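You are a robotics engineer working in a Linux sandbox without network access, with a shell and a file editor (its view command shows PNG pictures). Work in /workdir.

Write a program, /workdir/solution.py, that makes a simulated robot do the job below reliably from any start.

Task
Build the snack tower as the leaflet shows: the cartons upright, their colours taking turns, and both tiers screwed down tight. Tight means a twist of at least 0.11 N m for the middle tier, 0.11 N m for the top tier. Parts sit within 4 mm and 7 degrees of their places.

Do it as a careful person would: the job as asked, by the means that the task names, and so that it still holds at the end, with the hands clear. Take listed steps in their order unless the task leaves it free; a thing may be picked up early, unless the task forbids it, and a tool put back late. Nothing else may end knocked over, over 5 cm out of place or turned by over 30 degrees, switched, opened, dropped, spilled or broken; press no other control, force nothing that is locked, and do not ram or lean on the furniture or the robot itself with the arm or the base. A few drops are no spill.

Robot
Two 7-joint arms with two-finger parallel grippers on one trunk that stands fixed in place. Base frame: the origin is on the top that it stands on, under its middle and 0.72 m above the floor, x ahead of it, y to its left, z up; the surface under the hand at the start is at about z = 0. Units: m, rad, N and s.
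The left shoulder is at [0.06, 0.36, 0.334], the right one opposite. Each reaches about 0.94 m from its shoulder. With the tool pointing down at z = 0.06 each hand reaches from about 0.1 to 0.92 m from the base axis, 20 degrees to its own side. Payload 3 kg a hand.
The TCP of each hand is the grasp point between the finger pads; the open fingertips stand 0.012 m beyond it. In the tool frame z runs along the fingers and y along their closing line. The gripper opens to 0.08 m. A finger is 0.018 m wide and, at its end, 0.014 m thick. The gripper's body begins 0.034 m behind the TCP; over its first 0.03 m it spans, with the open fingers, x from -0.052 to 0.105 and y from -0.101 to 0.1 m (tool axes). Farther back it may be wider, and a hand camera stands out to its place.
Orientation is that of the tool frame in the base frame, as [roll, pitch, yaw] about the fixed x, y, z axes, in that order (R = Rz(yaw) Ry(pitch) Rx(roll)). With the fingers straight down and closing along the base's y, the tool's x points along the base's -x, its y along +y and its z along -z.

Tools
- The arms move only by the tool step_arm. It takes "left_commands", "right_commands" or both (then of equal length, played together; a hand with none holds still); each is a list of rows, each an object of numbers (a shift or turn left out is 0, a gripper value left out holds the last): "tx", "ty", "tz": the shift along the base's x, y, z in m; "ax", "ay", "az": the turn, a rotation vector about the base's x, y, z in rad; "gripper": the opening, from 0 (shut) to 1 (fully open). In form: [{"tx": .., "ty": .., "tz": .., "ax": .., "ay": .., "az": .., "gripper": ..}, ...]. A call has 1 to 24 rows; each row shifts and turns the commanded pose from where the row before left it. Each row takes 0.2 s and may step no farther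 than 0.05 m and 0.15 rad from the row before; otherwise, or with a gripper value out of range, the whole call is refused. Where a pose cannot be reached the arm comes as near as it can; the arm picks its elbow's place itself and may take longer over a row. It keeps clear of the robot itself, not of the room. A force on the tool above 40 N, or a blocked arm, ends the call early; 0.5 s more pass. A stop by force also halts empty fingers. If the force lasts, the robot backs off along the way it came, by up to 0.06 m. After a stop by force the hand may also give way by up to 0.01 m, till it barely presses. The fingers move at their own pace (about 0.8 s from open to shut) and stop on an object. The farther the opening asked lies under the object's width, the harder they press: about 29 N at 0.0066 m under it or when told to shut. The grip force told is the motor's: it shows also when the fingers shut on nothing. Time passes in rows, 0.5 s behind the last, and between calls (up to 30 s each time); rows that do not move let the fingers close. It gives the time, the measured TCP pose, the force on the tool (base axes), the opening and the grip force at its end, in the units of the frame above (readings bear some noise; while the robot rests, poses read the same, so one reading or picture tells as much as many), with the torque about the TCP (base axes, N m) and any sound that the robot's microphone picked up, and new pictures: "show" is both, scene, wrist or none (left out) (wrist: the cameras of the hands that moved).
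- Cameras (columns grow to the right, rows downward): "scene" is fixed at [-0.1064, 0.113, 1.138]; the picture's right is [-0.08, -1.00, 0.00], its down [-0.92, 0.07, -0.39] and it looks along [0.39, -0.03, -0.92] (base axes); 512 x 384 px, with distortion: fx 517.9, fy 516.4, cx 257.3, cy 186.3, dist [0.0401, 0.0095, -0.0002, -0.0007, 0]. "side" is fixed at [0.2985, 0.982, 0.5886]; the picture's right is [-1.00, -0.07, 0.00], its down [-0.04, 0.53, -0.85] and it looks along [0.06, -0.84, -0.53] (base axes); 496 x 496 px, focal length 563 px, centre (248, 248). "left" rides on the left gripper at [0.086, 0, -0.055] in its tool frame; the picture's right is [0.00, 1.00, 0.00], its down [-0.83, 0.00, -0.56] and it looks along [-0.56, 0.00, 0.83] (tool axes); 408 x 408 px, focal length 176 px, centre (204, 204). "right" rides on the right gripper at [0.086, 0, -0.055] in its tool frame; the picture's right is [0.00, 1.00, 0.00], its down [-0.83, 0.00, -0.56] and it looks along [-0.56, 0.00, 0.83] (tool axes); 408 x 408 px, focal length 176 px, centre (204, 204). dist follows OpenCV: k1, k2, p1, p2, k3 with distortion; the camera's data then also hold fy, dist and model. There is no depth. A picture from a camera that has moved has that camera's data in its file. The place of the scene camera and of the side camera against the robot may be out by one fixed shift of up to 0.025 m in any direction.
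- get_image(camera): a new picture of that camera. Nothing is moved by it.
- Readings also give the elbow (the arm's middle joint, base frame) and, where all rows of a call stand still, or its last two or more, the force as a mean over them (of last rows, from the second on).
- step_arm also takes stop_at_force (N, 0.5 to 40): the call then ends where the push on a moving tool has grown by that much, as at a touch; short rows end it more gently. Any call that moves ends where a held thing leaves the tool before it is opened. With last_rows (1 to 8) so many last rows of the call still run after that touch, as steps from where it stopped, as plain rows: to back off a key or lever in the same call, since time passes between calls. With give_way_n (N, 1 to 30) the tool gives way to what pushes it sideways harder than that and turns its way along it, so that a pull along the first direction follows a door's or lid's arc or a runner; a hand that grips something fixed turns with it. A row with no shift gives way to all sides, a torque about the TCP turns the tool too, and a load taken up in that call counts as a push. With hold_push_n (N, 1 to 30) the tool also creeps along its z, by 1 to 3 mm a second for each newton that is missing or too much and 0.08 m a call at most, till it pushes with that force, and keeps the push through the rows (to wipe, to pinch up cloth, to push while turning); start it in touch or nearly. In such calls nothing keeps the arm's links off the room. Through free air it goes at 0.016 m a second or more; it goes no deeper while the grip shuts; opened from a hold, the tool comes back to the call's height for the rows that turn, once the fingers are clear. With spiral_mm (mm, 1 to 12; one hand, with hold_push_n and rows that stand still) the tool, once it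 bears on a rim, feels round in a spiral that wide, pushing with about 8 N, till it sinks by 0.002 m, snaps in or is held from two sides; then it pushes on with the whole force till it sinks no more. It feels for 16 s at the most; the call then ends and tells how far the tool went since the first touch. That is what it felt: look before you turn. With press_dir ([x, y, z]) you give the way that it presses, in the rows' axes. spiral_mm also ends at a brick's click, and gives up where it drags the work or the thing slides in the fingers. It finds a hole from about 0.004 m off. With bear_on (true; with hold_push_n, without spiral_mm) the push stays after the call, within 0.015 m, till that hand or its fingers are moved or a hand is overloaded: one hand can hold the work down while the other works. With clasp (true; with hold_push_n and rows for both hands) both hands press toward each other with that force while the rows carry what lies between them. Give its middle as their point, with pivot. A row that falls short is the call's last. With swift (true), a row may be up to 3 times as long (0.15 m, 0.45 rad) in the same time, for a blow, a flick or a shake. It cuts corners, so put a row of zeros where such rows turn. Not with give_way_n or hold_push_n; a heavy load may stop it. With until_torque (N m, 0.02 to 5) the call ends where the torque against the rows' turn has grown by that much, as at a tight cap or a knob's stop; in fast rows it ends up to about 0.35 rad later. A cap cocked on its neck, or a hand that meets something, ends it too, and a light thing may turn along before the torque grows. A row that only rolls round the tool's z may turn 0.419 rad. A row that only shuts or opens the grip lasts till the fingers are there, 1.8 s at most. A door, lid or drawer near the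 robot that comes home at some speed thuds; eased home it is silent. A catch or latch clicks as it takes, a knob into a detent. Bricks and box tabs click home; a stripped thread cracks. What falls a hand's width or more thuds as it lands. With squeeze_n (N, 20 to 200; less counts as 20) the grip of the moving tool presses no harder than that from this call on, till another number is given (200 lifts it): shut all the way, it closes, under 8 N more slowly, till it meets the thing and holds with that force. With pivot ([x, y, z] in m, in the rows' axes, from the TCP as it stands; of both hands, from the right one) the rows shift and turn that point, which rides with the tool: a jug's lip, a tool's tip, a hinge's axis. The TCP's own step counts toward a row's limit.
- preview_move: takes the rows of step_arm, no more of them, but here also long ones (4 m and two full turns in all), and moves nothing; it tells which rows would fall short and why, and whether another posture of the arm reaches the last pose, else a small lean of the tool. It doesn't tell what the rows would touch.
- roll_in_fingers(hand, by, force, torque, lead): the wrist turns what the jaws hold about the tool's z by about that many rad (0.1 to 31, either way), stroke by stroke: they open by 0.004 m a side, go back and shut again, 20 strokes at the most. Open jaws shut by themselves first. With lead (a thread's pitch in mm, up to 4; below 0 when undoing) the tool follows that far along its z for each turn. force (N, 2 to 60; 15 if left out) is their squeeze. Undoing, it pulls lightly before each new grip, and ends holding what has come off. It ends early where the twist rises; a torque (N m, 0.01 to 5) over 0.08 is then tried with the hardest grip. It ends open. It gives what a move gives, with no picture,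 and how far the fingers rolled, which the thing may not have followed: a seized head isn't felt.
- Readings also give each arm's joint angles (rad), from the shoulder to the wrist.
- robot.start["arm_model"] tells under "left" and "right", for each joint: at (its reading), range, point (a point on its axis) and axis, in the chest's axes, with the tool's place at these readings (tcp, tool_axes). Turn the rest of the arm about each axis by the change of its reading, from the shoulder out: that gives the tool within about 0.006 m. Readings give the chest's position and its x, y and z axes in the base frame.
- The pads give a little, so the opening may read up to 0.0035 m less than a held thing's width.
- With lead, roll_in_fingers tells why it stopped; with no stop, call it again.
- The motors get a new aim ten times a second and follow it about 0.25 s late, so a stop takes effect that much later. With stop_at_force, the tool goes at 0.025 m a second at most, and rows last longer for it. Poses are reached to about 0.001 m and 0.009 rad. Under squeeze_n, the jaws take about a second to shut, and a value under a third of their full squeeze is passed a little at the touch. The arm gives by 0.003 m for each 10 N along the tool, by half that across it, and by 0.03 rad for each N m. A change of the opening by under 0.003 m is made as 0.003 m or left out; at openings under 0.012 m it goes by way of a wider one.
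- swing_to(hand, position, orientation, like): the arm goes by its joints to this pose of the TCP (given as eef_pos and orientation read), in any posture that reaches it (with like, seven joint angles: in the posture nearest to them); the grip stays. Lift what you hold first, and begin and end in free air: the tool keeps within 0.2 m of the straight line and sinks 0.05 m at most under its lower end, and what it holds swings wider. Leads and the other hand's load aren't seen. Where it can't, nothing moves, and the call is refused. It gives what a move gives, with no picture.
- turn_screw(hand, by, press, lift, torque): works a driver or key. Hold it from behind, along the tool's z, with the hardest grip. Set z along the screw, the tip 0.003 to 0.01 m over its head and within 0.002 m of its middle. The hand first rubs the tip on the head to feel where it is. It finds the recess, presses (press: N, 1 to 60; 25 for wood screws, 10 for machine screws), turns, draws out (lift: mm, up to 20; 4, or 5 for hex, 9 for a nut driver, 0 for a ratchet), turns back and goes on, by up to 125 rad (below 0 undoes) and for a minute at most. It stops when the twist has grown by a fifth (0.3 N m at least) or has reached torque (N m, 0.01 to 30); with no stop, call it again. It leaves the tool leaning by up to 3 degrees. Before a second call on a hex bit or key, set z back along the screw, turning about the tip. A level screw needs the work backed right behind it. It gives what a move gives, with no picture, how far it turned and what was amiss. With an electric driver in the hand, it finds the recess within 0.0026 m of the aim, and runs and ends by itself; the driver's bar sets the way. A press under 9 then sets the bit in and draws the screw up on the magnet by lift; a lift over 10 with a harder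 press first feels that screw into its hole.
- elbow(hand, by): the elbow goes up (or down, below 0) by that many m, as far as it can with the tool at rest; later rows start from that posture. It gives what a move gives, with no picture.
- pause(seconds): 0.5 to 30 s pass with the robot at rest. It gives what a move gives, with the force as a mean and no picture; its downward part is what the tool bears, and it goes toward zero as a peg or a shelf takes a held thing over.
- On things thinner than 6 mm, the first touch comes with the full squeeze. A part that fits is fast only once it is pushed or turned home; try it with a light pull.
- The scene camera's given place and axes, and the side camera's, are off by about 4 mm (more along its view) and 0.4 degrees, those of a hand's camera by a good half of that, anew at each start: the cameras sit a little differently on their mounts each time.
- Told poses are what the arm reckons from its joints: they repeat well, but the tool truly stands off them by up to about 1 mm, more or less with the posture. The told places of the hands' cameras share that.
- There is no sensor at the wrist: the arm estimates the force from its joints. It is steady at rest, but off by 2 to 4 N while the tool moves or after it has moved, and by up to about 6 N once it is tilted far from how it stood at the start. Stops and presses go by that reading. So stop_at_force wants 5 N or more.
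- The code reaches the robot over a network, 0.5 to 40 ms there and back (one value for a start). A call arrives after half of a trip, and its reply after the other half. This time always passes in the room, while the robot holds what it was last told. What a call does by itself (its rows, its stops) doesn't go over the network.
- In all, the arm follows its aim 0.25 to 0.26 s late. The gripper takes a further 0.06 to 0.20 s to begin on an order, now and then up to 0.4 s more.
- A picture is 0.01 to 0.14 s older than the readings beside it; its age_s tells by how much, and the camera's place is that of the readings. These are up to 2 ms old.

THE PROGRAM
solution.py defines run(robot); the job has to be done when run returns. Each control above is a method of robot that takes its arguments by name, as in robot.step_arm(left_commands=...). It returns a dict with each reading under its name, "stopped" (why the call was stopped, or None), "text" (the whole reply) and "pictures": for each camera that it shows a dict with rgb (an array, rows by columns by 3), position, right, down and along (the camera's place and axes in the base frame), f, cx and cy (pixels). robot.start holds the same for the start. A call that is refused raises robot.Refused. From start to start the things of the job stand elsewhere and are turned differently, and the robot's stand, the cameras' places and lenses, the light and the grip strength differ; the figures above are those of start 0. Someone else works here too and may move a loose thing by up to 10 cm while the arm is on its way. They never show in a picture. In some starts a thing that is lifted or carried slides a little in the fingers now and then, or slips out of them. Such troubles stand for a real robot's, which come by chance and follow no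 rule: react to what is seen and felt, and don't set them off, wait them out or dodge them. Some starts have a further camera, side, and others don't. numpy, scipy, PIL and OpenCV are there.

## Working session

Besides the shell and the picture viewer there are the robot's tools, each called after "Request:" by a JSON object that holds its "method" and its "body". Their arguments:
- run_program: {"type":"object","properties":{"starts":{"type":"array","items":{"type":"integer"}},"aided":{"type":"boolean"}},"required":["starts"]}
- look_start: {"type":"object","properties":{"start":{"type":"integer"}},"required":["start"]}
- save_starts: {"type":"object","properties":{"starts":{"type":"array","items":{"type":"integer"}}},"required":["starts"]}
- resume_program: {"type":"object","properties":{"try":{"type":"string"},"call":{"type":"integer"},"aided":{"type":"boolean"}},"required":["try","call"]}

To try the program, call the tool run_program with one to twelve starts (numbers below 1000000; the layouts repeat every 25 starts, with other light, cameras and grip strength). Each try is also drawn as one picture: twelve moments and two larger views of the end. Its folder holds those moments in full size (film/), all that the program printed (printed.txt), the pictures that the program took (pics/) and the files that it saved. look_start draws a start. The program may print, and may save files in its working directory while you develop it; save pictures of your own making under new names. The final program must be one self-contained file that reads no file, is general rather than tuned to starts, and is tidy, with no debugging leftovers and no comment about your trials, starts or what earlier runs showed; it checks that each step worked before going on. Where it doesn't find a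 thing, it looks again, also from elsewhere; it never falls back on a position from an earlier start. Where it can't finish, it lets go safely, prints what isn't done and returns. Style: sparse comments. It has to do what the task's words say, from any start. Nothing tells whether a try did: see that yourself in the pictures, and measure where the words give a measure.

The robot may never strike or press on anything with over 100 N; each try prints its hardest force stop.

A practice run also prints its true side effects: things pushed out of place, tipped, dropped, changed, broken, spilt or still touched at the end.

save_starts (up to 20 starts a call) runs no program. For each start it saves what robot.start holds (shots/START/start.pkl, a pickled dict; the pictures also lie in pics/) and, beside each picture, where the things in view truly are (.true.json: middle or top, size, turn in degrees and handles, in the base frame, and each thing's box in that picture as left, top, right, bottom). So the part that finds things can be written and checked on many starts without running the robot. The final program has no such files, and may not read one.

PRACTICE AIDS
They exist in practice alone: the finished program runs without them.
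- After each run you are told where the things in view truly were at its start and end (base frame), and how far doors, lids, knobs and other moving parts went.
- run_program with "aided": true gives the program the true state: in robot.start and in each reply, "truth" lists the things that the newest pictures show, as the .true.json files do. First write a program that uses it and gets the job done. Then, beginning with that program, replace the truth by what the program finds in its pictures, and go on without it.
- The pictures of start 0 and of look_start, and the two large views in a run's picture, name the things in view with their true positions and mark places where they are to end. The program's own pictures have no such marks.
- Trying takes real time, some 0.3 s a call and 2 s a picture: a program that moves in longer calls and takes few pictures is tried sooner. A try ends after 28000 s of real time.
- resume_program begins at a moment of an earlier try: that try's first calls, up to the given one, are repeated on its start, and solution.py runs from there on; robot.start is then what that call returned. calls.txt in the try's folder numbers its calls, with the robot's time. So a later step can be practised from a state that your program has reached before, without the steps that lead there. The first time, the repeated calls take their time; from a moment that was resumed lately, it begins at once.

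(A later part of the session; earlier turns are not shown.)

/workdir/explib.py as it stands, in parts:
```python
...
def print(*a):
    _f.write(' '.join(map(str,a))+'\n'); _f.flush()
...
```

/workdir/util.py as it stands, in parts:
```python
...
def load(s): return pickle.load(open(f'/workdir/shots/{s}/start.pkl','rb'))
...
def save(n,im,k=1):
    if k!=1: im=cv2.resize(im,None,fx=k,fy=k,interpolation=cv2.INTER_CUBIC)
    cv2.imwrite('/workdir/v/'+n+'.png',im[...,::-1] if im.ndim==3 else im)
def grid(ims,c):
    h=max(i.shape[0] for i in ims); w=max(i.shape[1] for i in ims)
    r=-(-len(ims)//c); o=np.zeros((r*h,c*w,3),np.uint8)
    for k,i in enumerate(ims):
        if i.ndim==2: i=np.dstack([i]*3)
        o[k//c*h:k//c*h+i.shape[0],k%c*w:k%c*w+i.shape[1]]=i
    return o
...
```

```bash
cd /workdir/runs; grep -v '^go' 005_start58/out.txt | sed -E "s/'joint angles': \[[^]]*\],?//; s/'stopped': None, //; s/'//g" | cut -c1-420; tail -1 005_start58/calls.txt; echo; grep -v '^go' 005_start25/out.txt | sed -E "s/'joint angles': \[[^]]*\],?//; s/'size': \[[^]]*\],?//; s/'foot.*\]//; s/'//g" | cut -c1-250; echo;  grep -v '^go' 005_start108/out.txt | sed -E "s/'joint angles': \[[^]]*\],?//; s/'size': \[[^]]*\],?//; s/'foot.*\]//; s/'//g" | cut -c1-300; grep -h 'stopped' 005_start{22,33,108}/out.txt | grep ^go | cut -c1-260; ls -l --time-style=full-iso 005_start58/{out.txt,solution.py}
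```

```text
grip right 0 0.0298 21.7 None
     [([0.353, -0.004, 0.062], 4.0, 0), ([0.353, -0.004, 0.17], -88.0, 0)]
    {stopped: "stopped in row 10 (right hand): the force on the tool changed by as much as was asked; the commanded pose now lies on the rows line, as far along as the tool got", time_s: 12.4, eef_pos: [0.3528, -0.0039, 0.1698], orientation: [-3.138, -0.007, -2.616], ft_force: [-0.6, 0.9, -2.4], torque: [0.01, -0.03, 0.13], width: 0.0298, gripper_force: 21.9,  stopped in row 10 (right hand): "the force on the tool ch
     [([0.353, -0.004, 0.062], 4.0, 0), ([0.353, -0.004, 0.155], -88.0, 0)]
    {time_s: 13.6, eef_pos: [0.3528, -0.0039, 0.1698], orientation: [-3.138, -0.007, -2.616], ft_force: [-1.6, -0.2, 2.0], mean force: [-2.22, -1.03, 3.69], torque: [-0.02, -0.05, 0.08], width: 0.0298, gripper_force: 21.3, }
     [([0.353, -0.004, 0.062], 4.0, 0), ([0.353, -0.004, 0.155], -88.0, 0)]
    {time_s: 14.8, eef_pos: [0.3528, -0.004, 0.1696], orientation: [-3.138, -0.005, 2.868], ft_force: [0.1, -0.5, 4.1], torque: [-0.24, 0.0, 0.17], width: 0.0298, gripper_force: 22.2, }
     [([0.353, -0.004, 0.062], 4.0, 0), ([0.353, -0.004, 0.155], -133.0, 0)]
    {time_s: 16.2, eef_pos: [0.3527, -0.0041, 0.1695], orientation: [-3.138, -0.005, 2.066], ft_force: [0.3, 0.4, -0.2], torque: [-0.07, 0.08, 0.18], width: 0.0298, gripper_force: 21.9, }
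     [([0.353, -0.004, 0.062], 4.0, 0), ([0.353, -0.004, 0.155], -179.0, 0)]
    {time_s: 41.5, eef_pos: [0.3529, -0.0045, 0.1687], orientation: [-3.14, 0.005, -1.078], ft_force: [0.7, 1.9, 1.2], mean force: [0.77, 1.87, 1.19], torque: [-0.29, 0.14, 0.07], width: 0.0458, gripper_force: 0.0,  fingers rolled: 3.142, strokes: 3}
     [([0.353, -0.004, 0.062], 4.0, 0), ([0.353, -0.004, 0.154], 1.0, 0)]
    {time_s: 58.7, eef_pos: [0.3525, -0.0043, 0.1676], orientation: [-3.14, 0.007, -1.078], ft_force: [-0.4, 0.9, 0.4], mean force: [-0.48, 0.82, 0.49], torque: [-0.06, 0.05, -0.07], width: 0.0458, gripper_force: 0.1,  fingers rolled: 3.142, strokes: 3}
     [([0.353, -0.004, 0.062], 4.0, 0), ([0.353, -0.004, 0.153], -179.0, 0)]
    {time_s: 75.9, eef_pos: [0.3525, -0.0042, 0.1673], orientation: [-3.136, 0.01, -1.082], ft_force: [-0.1, 1.8, 1.5], mean force: [0.1, 1.75, 1.5], torque: [-0.16, 0.1, 0.05], width: 0.0458, gripper_force: 0.1,  fingers rolled: 3.142, strokes: 3}
     [([0.353, -0.004, 0.062], 4.0, 0), ([0.353, -0.004, 0.153], 0.0, 0)]
    {time_s: 92.8, eef_pos: [0.3528, -0.0041, 0.1663], orientation: [-3.127, 0.017, -1.084], ft_force: [-1.5, -0.2, -0.8], mean force: [-1.46, -0.29, -0.69], torque: [-0.06, -0.1, 0.07], width: 0.0458, gripper_force: 0.0,  fingers rolled: 3.142, strokes: 3}
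     [([0.353, -0.004, 0.062], 4.0, 0), ([0.353, -0.004, 0.152], -180.0, 0)]
    {time_s: 110.3, eef_pos: [0.3526, -0.0042, 0.1652], orientation: [-3.123, 0.022, -1.089], ft_force: [0.6, 0.7, 0.6], mean force: [0.67, 0.6, 0.57], torque: [-0.19, 0.11, 0.08], width: 0.0459, gripper_force: 0.0,  fingers rolled: 3.142, strokes: 3}
     [([0.353, -0.004, 0.062], 4.0, 0), ([0.353, -0.004, 0.151], 0.0, 0)]
    {stopped: it turns too hard, or the strokes slip, at about 0.58 N m, time_s: 133.4, eef_pos: [0.3534, -0.0039, 0.1642], orientation: [-3.119, 0.007, -0.897], ft_force: [-0.1, 1.6, 0.7], mean force: [-0.01, 1.4, 0.77], torque: [-0.35, 0.06, 0.02], width: 0.0468, gripper_force: 0.0,  fingers rolled: 1.902, strokes: 4}
     [([0.354, -0.005, 0.062], 0.0, 0), ([0.354, -0.005, 0.151], -88.0, 0)]
    {stopped: it turns too hard, or the strokes slip, at about 0.48 N m, time_s: 152.1, eef_pos: [0.3532, -0.0036, 0.1639], orientation: [-3.138, 0.003, -1.012], ft_force: [0.6, -0.1, 0.5], mean force: [0.74, -0.12, 0.41], torque: [-0.06, 0.19, 0.01], width: 0.0458, gripper_force: 0.0,  fingers rolled: 0.14, strokes: 3}
     [([0.355, -0.006, 0.062], -1.0, 0), ([0.355, -0.006, 0.151], -89.0, 0)]
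    {stopped: it turns too hard, or the strokes slip, at about 0.50 N m, time_s: 170.8, eef_pos: [0.3524, -0.0037, 0.1633], orientation: [3.14, 0.001, -0.962], ft_force: [0.0, 0.1, -0.3], mean force: [-0.12, 0.2, -0.34], torque: [-0.04, 0.08, 0.06], width: 0.0465, gripper_force: 0.0,  fingers rolled: 0.157, strokes: 3}
     [([0.354, -0.006, 0.062], -5.0, 0), ([0.354, -0.006, 0.151], -93.0, 0)]
    {stopped: it turns too hard, or the strokes slip, at about 0.43 N m, time_s: 200.6, eef_pos: [0.3519, -0.0034, 0.1615], orientation: [-3.14, -0.003, -1.71], ft_force: [-0.5, 0.5, -1.1], mean force: [-0.55, 0.42, -1.21], torque: [-0.16, 0.1, 0.01], width: 0.0462, gripper_force: 0.1,  fingers rolled: 1.78, strokes: 4}
     [([0.352, -0.004, 0.062], -81.0, 0), ([0.352, -0.004, 0.151], -170.0, 0)]
31 200.6 s get_image

grip right 0 0.0469 9.8 None
{name: purple ribbon hoop, centre: [0.465, -0.389, 0.113],  yaw: -162.0, tilt: 1, }
{name: purple ribbon hoop, centre: [0.515, -0.237, 0.144],  yaw: -162.0, tilt: 1, } 0.03
{name: purple ribbon hoop, centre: [0.465, -0.389, 0.113],  yaw: -162.0, tilt: 1, }
grip right 1 0.0799 0.1 None
grip right 0.45 0.035 0.1 None
grip right 0 0.0197 17.6 None
{name: orange lollipop, centre: [0.443, -0.25, 0.015],  yaw: -167.0, tilt: 82, }
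{name: orange lollipop, centre: [0.442, -0.252, 0.111],  yaw: -166.0, tilt: 82, }
{name: orange lollipop, centre: [0.452, -0.222, 0.176],  yaw: -105.0, tilt: 48, }
{name: orange lollipop, centre: [0.433, -0.223, 0.102],  yaw: -105.0, tilt: 9, }
{name: orange lollipop, centre: [0.433, -0.223, 0.085],  yaw: -104.0, tilt: 6, }
    {stopped: stopped in row 3 (right hand): the arm was blocked (forearm on something outside); the commanded pose is now the measured one, time_s: 28.4, eef_pos: [0.4368, -0.2242, 0.116], orientation: [-3.121, -0.723, -2.986], ft_force: [-2.5, 1.2,
{name: orange lollipop, centre: [0.434, -0.224, 0.085],  yaw: -104.0, tilt: 7, }

grip left 0 0.0213 19.3 None
{name: red biscuit carton, centre: [0.443, 0.303, 0.052],  yaw: 20.0, tilt: 0, }
    {stopped: "stopped in row 8 (left hand): the force on the tool changed by as much as was asked; the commanded pose now lies on the rows line, as far along as the tool got", time_s: 13.3, eef_pos: [0.3486, 0.0554, 0.0888], orientation: [-3.133, -0.008, -3.069], ft_force: [-0.7, -0.6, 1.7], torque
{name: red biscuit carton, centre: [0.443, 0.303, 0.052],  yaw: 20.0, tilt: 0, }
grip left 0.42 0.0339 0.0 None
{name: red biscuit carton, centre: [0.443, 0.303, 0.052],  yaw: 20.0, tilt: 0, }
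grip left 0 0.0213 18.9 None
{name: red biscuit carton, centre: [0.416, 0.226, 0.184],  yaw: 2.0, tilt: 0, }
    {stopped: "stopped in row 6 (left hand): the force on the tool changed by as much as was asked; the commanded pose now lies on the rows line, as far along as the tool got", time_s: 32.8, eef_pos: [0.3033, -0.0381, 0.1001], orientation: [3.14, 0.0, 2.164], ft_force: [-1.3, -0.2, 1.0], torque: [0.
{name: red biscuit carton, centre: [0.303, -0.037, 0.064],  yaw: -56.0, tilt: 0, }
grip left 0.42 0.0333 0.1 None
{name: red biscuit carton, centre: [0.303, -0.037, 0.064],  yaw: -56.0, tilt: 0, }
grip left 0 0.0216 18.2 None
{name: teal biscuit carton, centre: [0.355, 0.334, 0.184],  yaw: -2.0, tilt: 0, }
    {stopped: "stopped in row 6 (left hand): the force on the tool changed by as much as was asked; the commanded pose now lies on the rows line, as far along as the tool got", time_s: 57.8, eef_pos: [0.4027, 0.0291, 0.1002], orientation: [3.141, -0.002, 2.164], ft_force: [0.0, -1.2, 0.1], torque: [
{name: teal biscuit carton, centre: [0.403, 0.031, 0.064],  yaw: -56.0, tilt: 0, }
grip left 0.42 0.0333 0.1 None
{name: teal biscuit carton, centre: [0.403, 0.031, 0.064],  yaw: -56.0, tilt: 0, }
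go left 12 [0.42 0.12 0.25] err [-0.4  0.  18.7] [-0.2554 -0.2581 -0.5546] q [0.332, -0.384, 0.258, 2.731, 0.538, 0.52, -0.408] t 8.9 1706.1 stopped in row 9 (right hand): the arm was blocked (forearm on something outside); the commanded pose is now the measur
go right 12 [ 0.42 -0.12  0.3 ] err [ -0.9   0.4 -20.5] [-0.3317 -0.0022 -0.0055] q [0.876, -0.396, -0.394, 2.693, 0.569, 0.623, -1.513] t 8.9 1706.1 stopped in row 9 (right hand): the arm was blocked (forearm on something outside); the commanded pose is now t
go right 5 [ 0.508 -0.206  0.08 ] err [-2.8  1.7  4.6] [-0.1424 -0.0647 -0.482 ] q [-1.0, 0.85, 1.201, 2.375, -1.066, 0.799, -0.958] t 27.4 1792.5 stopped in row 4 (right hand): the arm was blocked (forearm on something outside); the commanded pose is now the 
go right 7 [ 0.509 -0.197  0.08 ] err [-4.1 -7.4  4.4] [ 0.0141  0.1143 -1.4094] q [-0.997, 0.859, 1.206, 2.37, -1.08, 0.822, -1.066] t 28.8 1794.9 stopped in row 2 (right hand): the arm was blocked (forearm on something outside); the commanded pose is now the
go right 3 [ 0.452 -0.37   0.12 ] err [ 52.6 166.2 -35.6] [0.0893 0.0579 0.3342] q [-0.997, 0.859, 1.208, 2.372, -1.08, 0.82, -1.066] t 29.6 1797.3 stopped in row 1 (right hand): the arm was blocked (forearm on something outside); the commanded pose is now the
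go left 3 [0.448 0.304 0.22 ] err [0.2 0.2 0.1] [-0.0004 -0.0034 -0.0024] q [0.03, -0.295, 0.119, 2.712, 0.052, 0.719, 0.485] t 7.4 1739.8 stopped in row 3 (left hand): the held thing left the tool; the commanded pose is now the measured one
go left 2 [0.334 0.289 0.088] err [ 0.5 -0.5 19.5] [ 0.0076 -0.0019  0.0005] q [-0.719, -0.496, 1.314, 3.0, 1.072, 0.543, -0.949] t 39.3 1809.0 stopped in row 2 (left hand): the force on the tool passed its limit at 40 N (the readings are from after the stop);
-rw-r--r-- 1 agent agent  7236 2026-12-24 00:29:19.425195096 +0000 005_start58/out.txt
-rw-r--r-- 1 agent agent 10424 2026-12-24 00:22:45.135019683 +0000 005_start58/solution.py
```

```bash
cd /workdir; python3 -c "
from util import *
def G(s): return pickle.load(open(f'runs/005_start{s}/log.pkl','rb'))
for s in (22,58,25,108): print(s,''.join(l['cam'][0] for l in G(s)))
a=G(22);b=G(58);c=G(25);d=G(108)
ims=[l['pic']['rgb'] for l in [a[1],a[2],a[3],a[5],b[2],b[4],b[5],b[-1],c[2],c[4],c[8],c[-1]]]
save('a',grid(ims,4))
"
```

```text
22 rllrlrs
58 rrrlllllllllll
25 rlrrrrrrrrrrr
108 llllllllllllllllll
```

View /workdir/v/a.png

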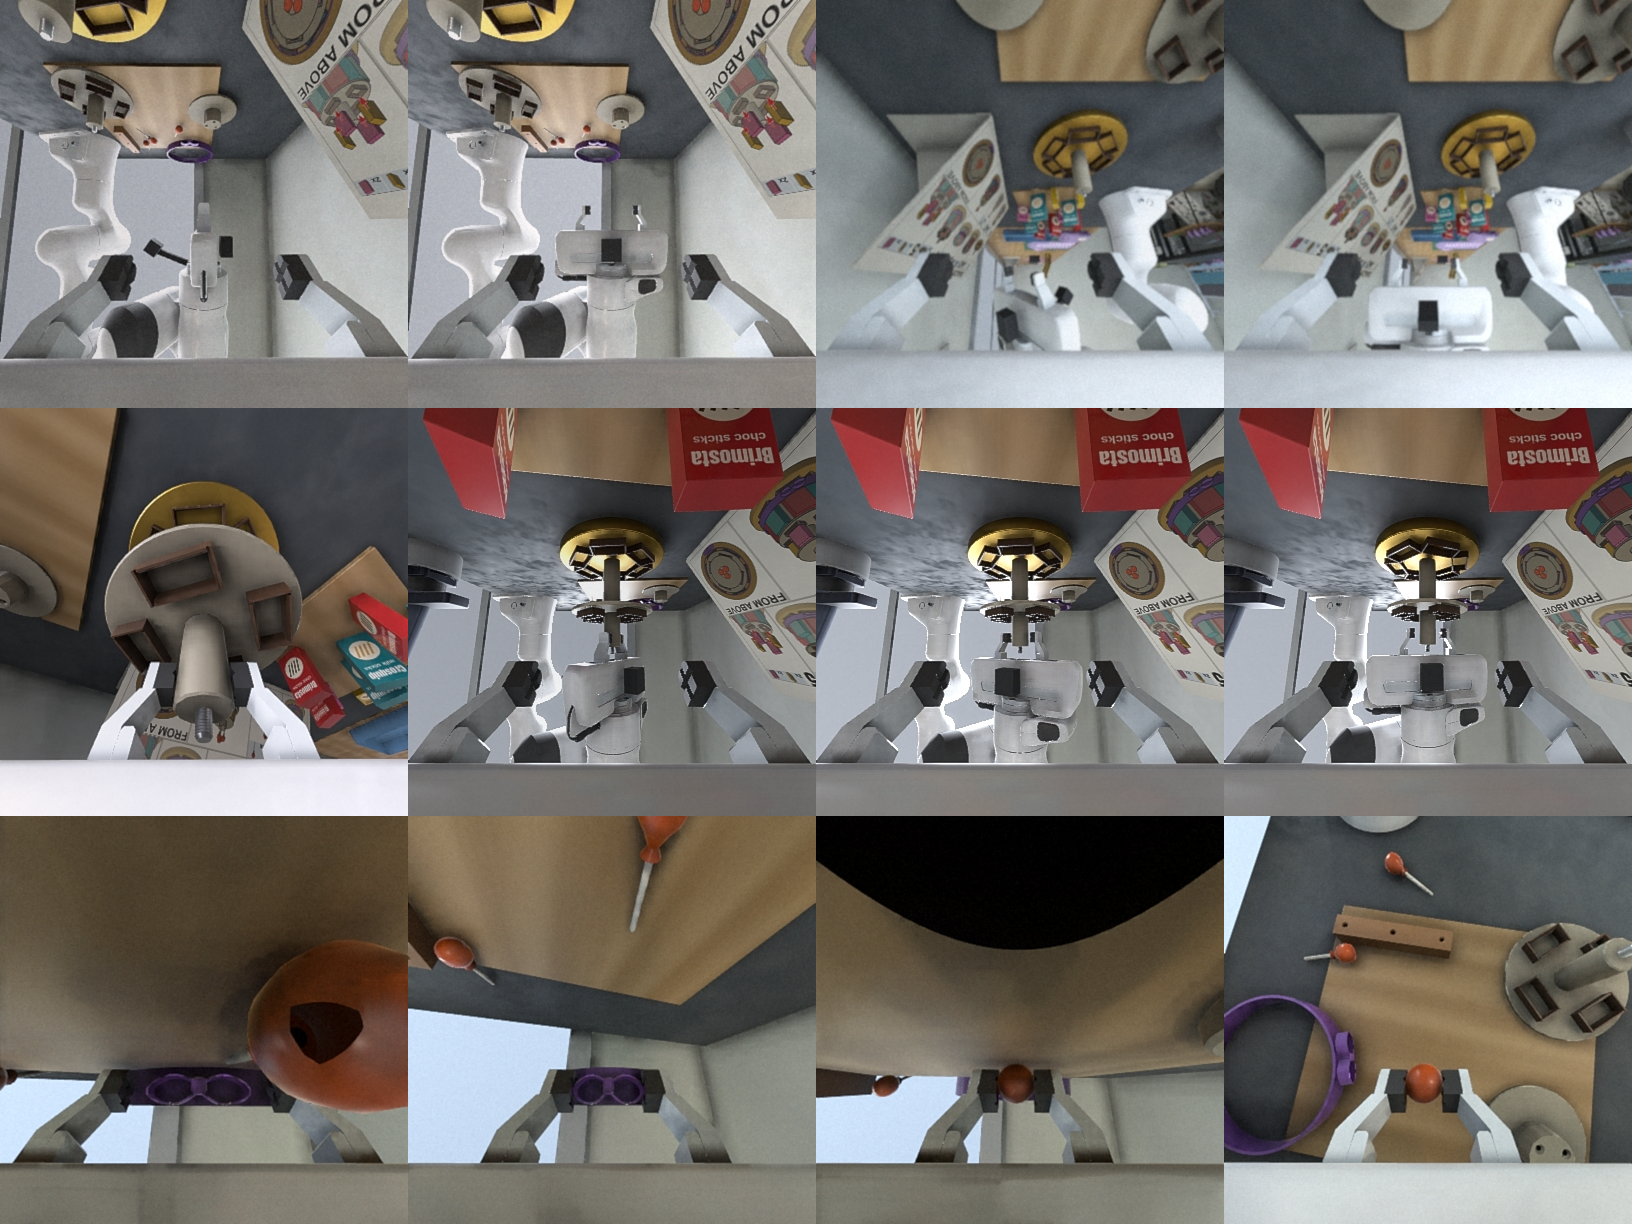

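```bash
cd /workdir
grep hoop runs/005_start25/out.txt | cut -c1-150; python3 -c "
from util import *
S=list(range(30))+[50,51,52,1000,1001,1002,77777,123456]
ims=[load(s)['pictures'][h]['rgb'] for s in S for h in ('left','right')]
def G(s): return pickle.load(open(f'runs/005_start{s}/log.pkl','rb'))
b=G(58); d=G(108)
L=pickle.load(open('runs/003_start0/log.pkl','rb'))
up=lambda i,k: cv2.resize(i,None,fx=k,fy=k,interpolation=cv2.INTER_CUBIC)
save('a',grid([up(L[2]['pic']['rgb'][240:360,0:150],5),up(d[1]['pic']['rgb'][240:360,258:408],5),up(L[4]['pic']['rgb'][0:150,0:188],4),up(b[2]['pic']['rgb'][110:260,100:288],4),up(G(22)[1]['pic']['rgb'][190:310,130:280],5),up(G(22)[2]['pic']['rgb'][190:310,130:280],5)],2))
"
```

```text
{'name': 'purple ribbon hoop', 'centre': [0.465, -0.389, 0.113], 'size': [0.163, 0.176, 0.022], 'yaw': -162.0, 'tilt': 1, 'foot_top_z': [0.101, 0.126]
{'name': 'purple ribbon hoop', 'centre': [0.515, -0.237, 0.144], 'size': [0.163, 0.176, 0.022], 'yaw': -162.0, 'tilt': 1, 'foot_top_z': [0.132, 0.156]
{'name': 'purple ribbon hoop', 'centre': [0.465, -0.389, 0.113], 'size': [0.163, 0.176, 0.022], 'yaw': -162.0, 'tilt': 1, 'foot_top_z': [0.101, 0.126]
```

View /workdir/v/a.png

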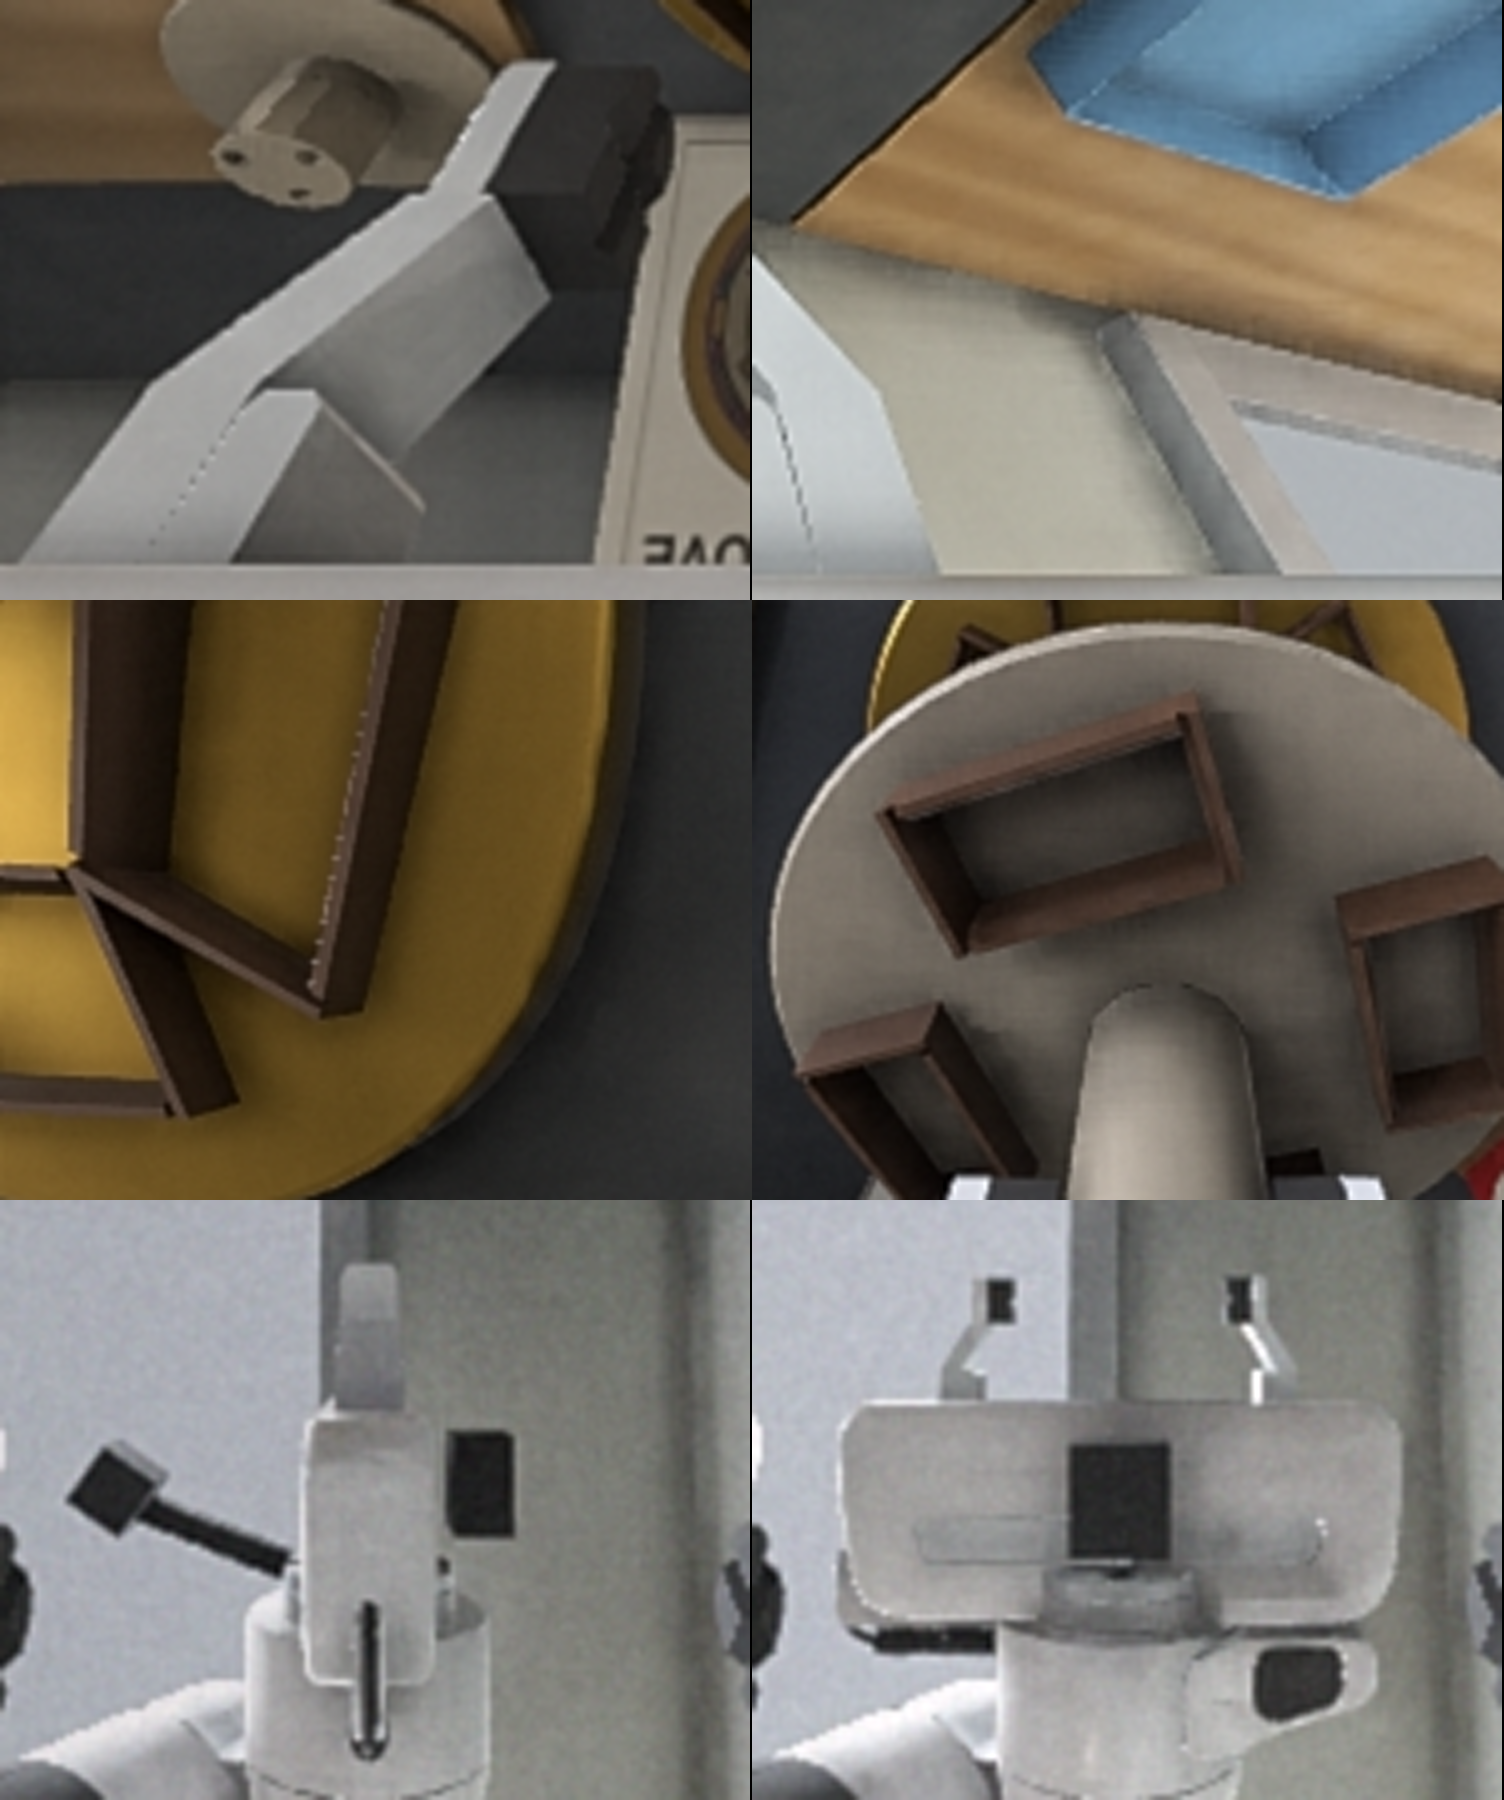

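```bash
cd /workdir
cat > t1.py <<'E'
from util import *
S=list(range(30))+[50,51,52,1000,1001,1002,77777,123456]
ims=[load(s)['pictures'][h]['rgb'] for s in S for h in ('left','right')]
for f in sorted(glob.glob('runs/00[45]*/log.pkl')): ims+=[l['pic']['rgb'] for l in pickle.load(open(f,'rb')) if l['cam'] in('left','right')][:8]
print(len(ims))
outs=[]
for mode in (0,1,2):
    H=np.zeros((100,360)); gs=[]
    for im in ims:
        f=cv2.GaussianBlur(im.astype(np.float32)/255,(0,0),0.7)
        if mode==1: w=np.median(f[365:].reshape(-1,3),0)
        elif mode==2:
            w=np.ones(3)
            for it in range(3):
                g=(f[::3,::3]/w).reshape(-1,3); mx=g.max(1); s=1-g.min(1)/(mx+1e-6); m=(s<0.22)&(mx>0.12)&(mx<0.9)
                w=w*np.median(g[m]/g[m].mean(1,keepdims=True),0)
        else: w=np.ones(3)
        w=w/w.mean(); gs.append(w)
        hsv=cv2.cvtColor((f/w).astype(np.float32),cv2.COLOR_RGB2HSV)[:340]
        m=(hsv[...,2]>0.12)&(np.abs(cv2.morphologyEx(f,cv2.MORPH_GRADIENT,np.ones((3,3)))).max(2)[:340]<0.05)
        h=np.histogram2d(hsv[...,1][m],(hsv[...,0][m]+120)%360,bins=(100,360),range=((0,1),(0,360)))[0]
        H+=np.minimum(h,20)
    print(np.mean(gs,0),np.std(gs,0))
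    o=cv2.applyColorMap((np.log1p(H)/np.log1p(H.max())*255).astype(np.uint8),cv2.COLORMAP_INFERNO)[...,::-1]
    o=cv2.resize(o,None,fx=4,fy=3,interpolation=cv2.INTER_NEAREST).copy(); o[::30,::4]=200; o[::4,::40]=200
    for a in range(0,360,20): cv2.putText(o,str((a-120)%360),(a*4+2,295),0,0.45,(255,255,255))
    outs.append(o)
save('a',grid(outs,1))
print(np.percentile([np.median(i[365:]) for i in ims],[0,5,50,95,100]),np.percentile([np.percentile(i[:250].max(2),15) for i in ims],[0,5,50,95,100]))
E
python3 t1.py
```

```text
202
[1. 1. 1.] [0. 0. 0.]
[0.98859483 1.0048833  1.0065222 ] [0.03276684 0.01009341 0.03290932]
[0.97379248 1.01078712 1.01542041] [0.03901797 0.01055158 0.04069786]
[ 92.   119.05 202.   254.   255.  ] [  1.  44.  64.  85. 102.]
```

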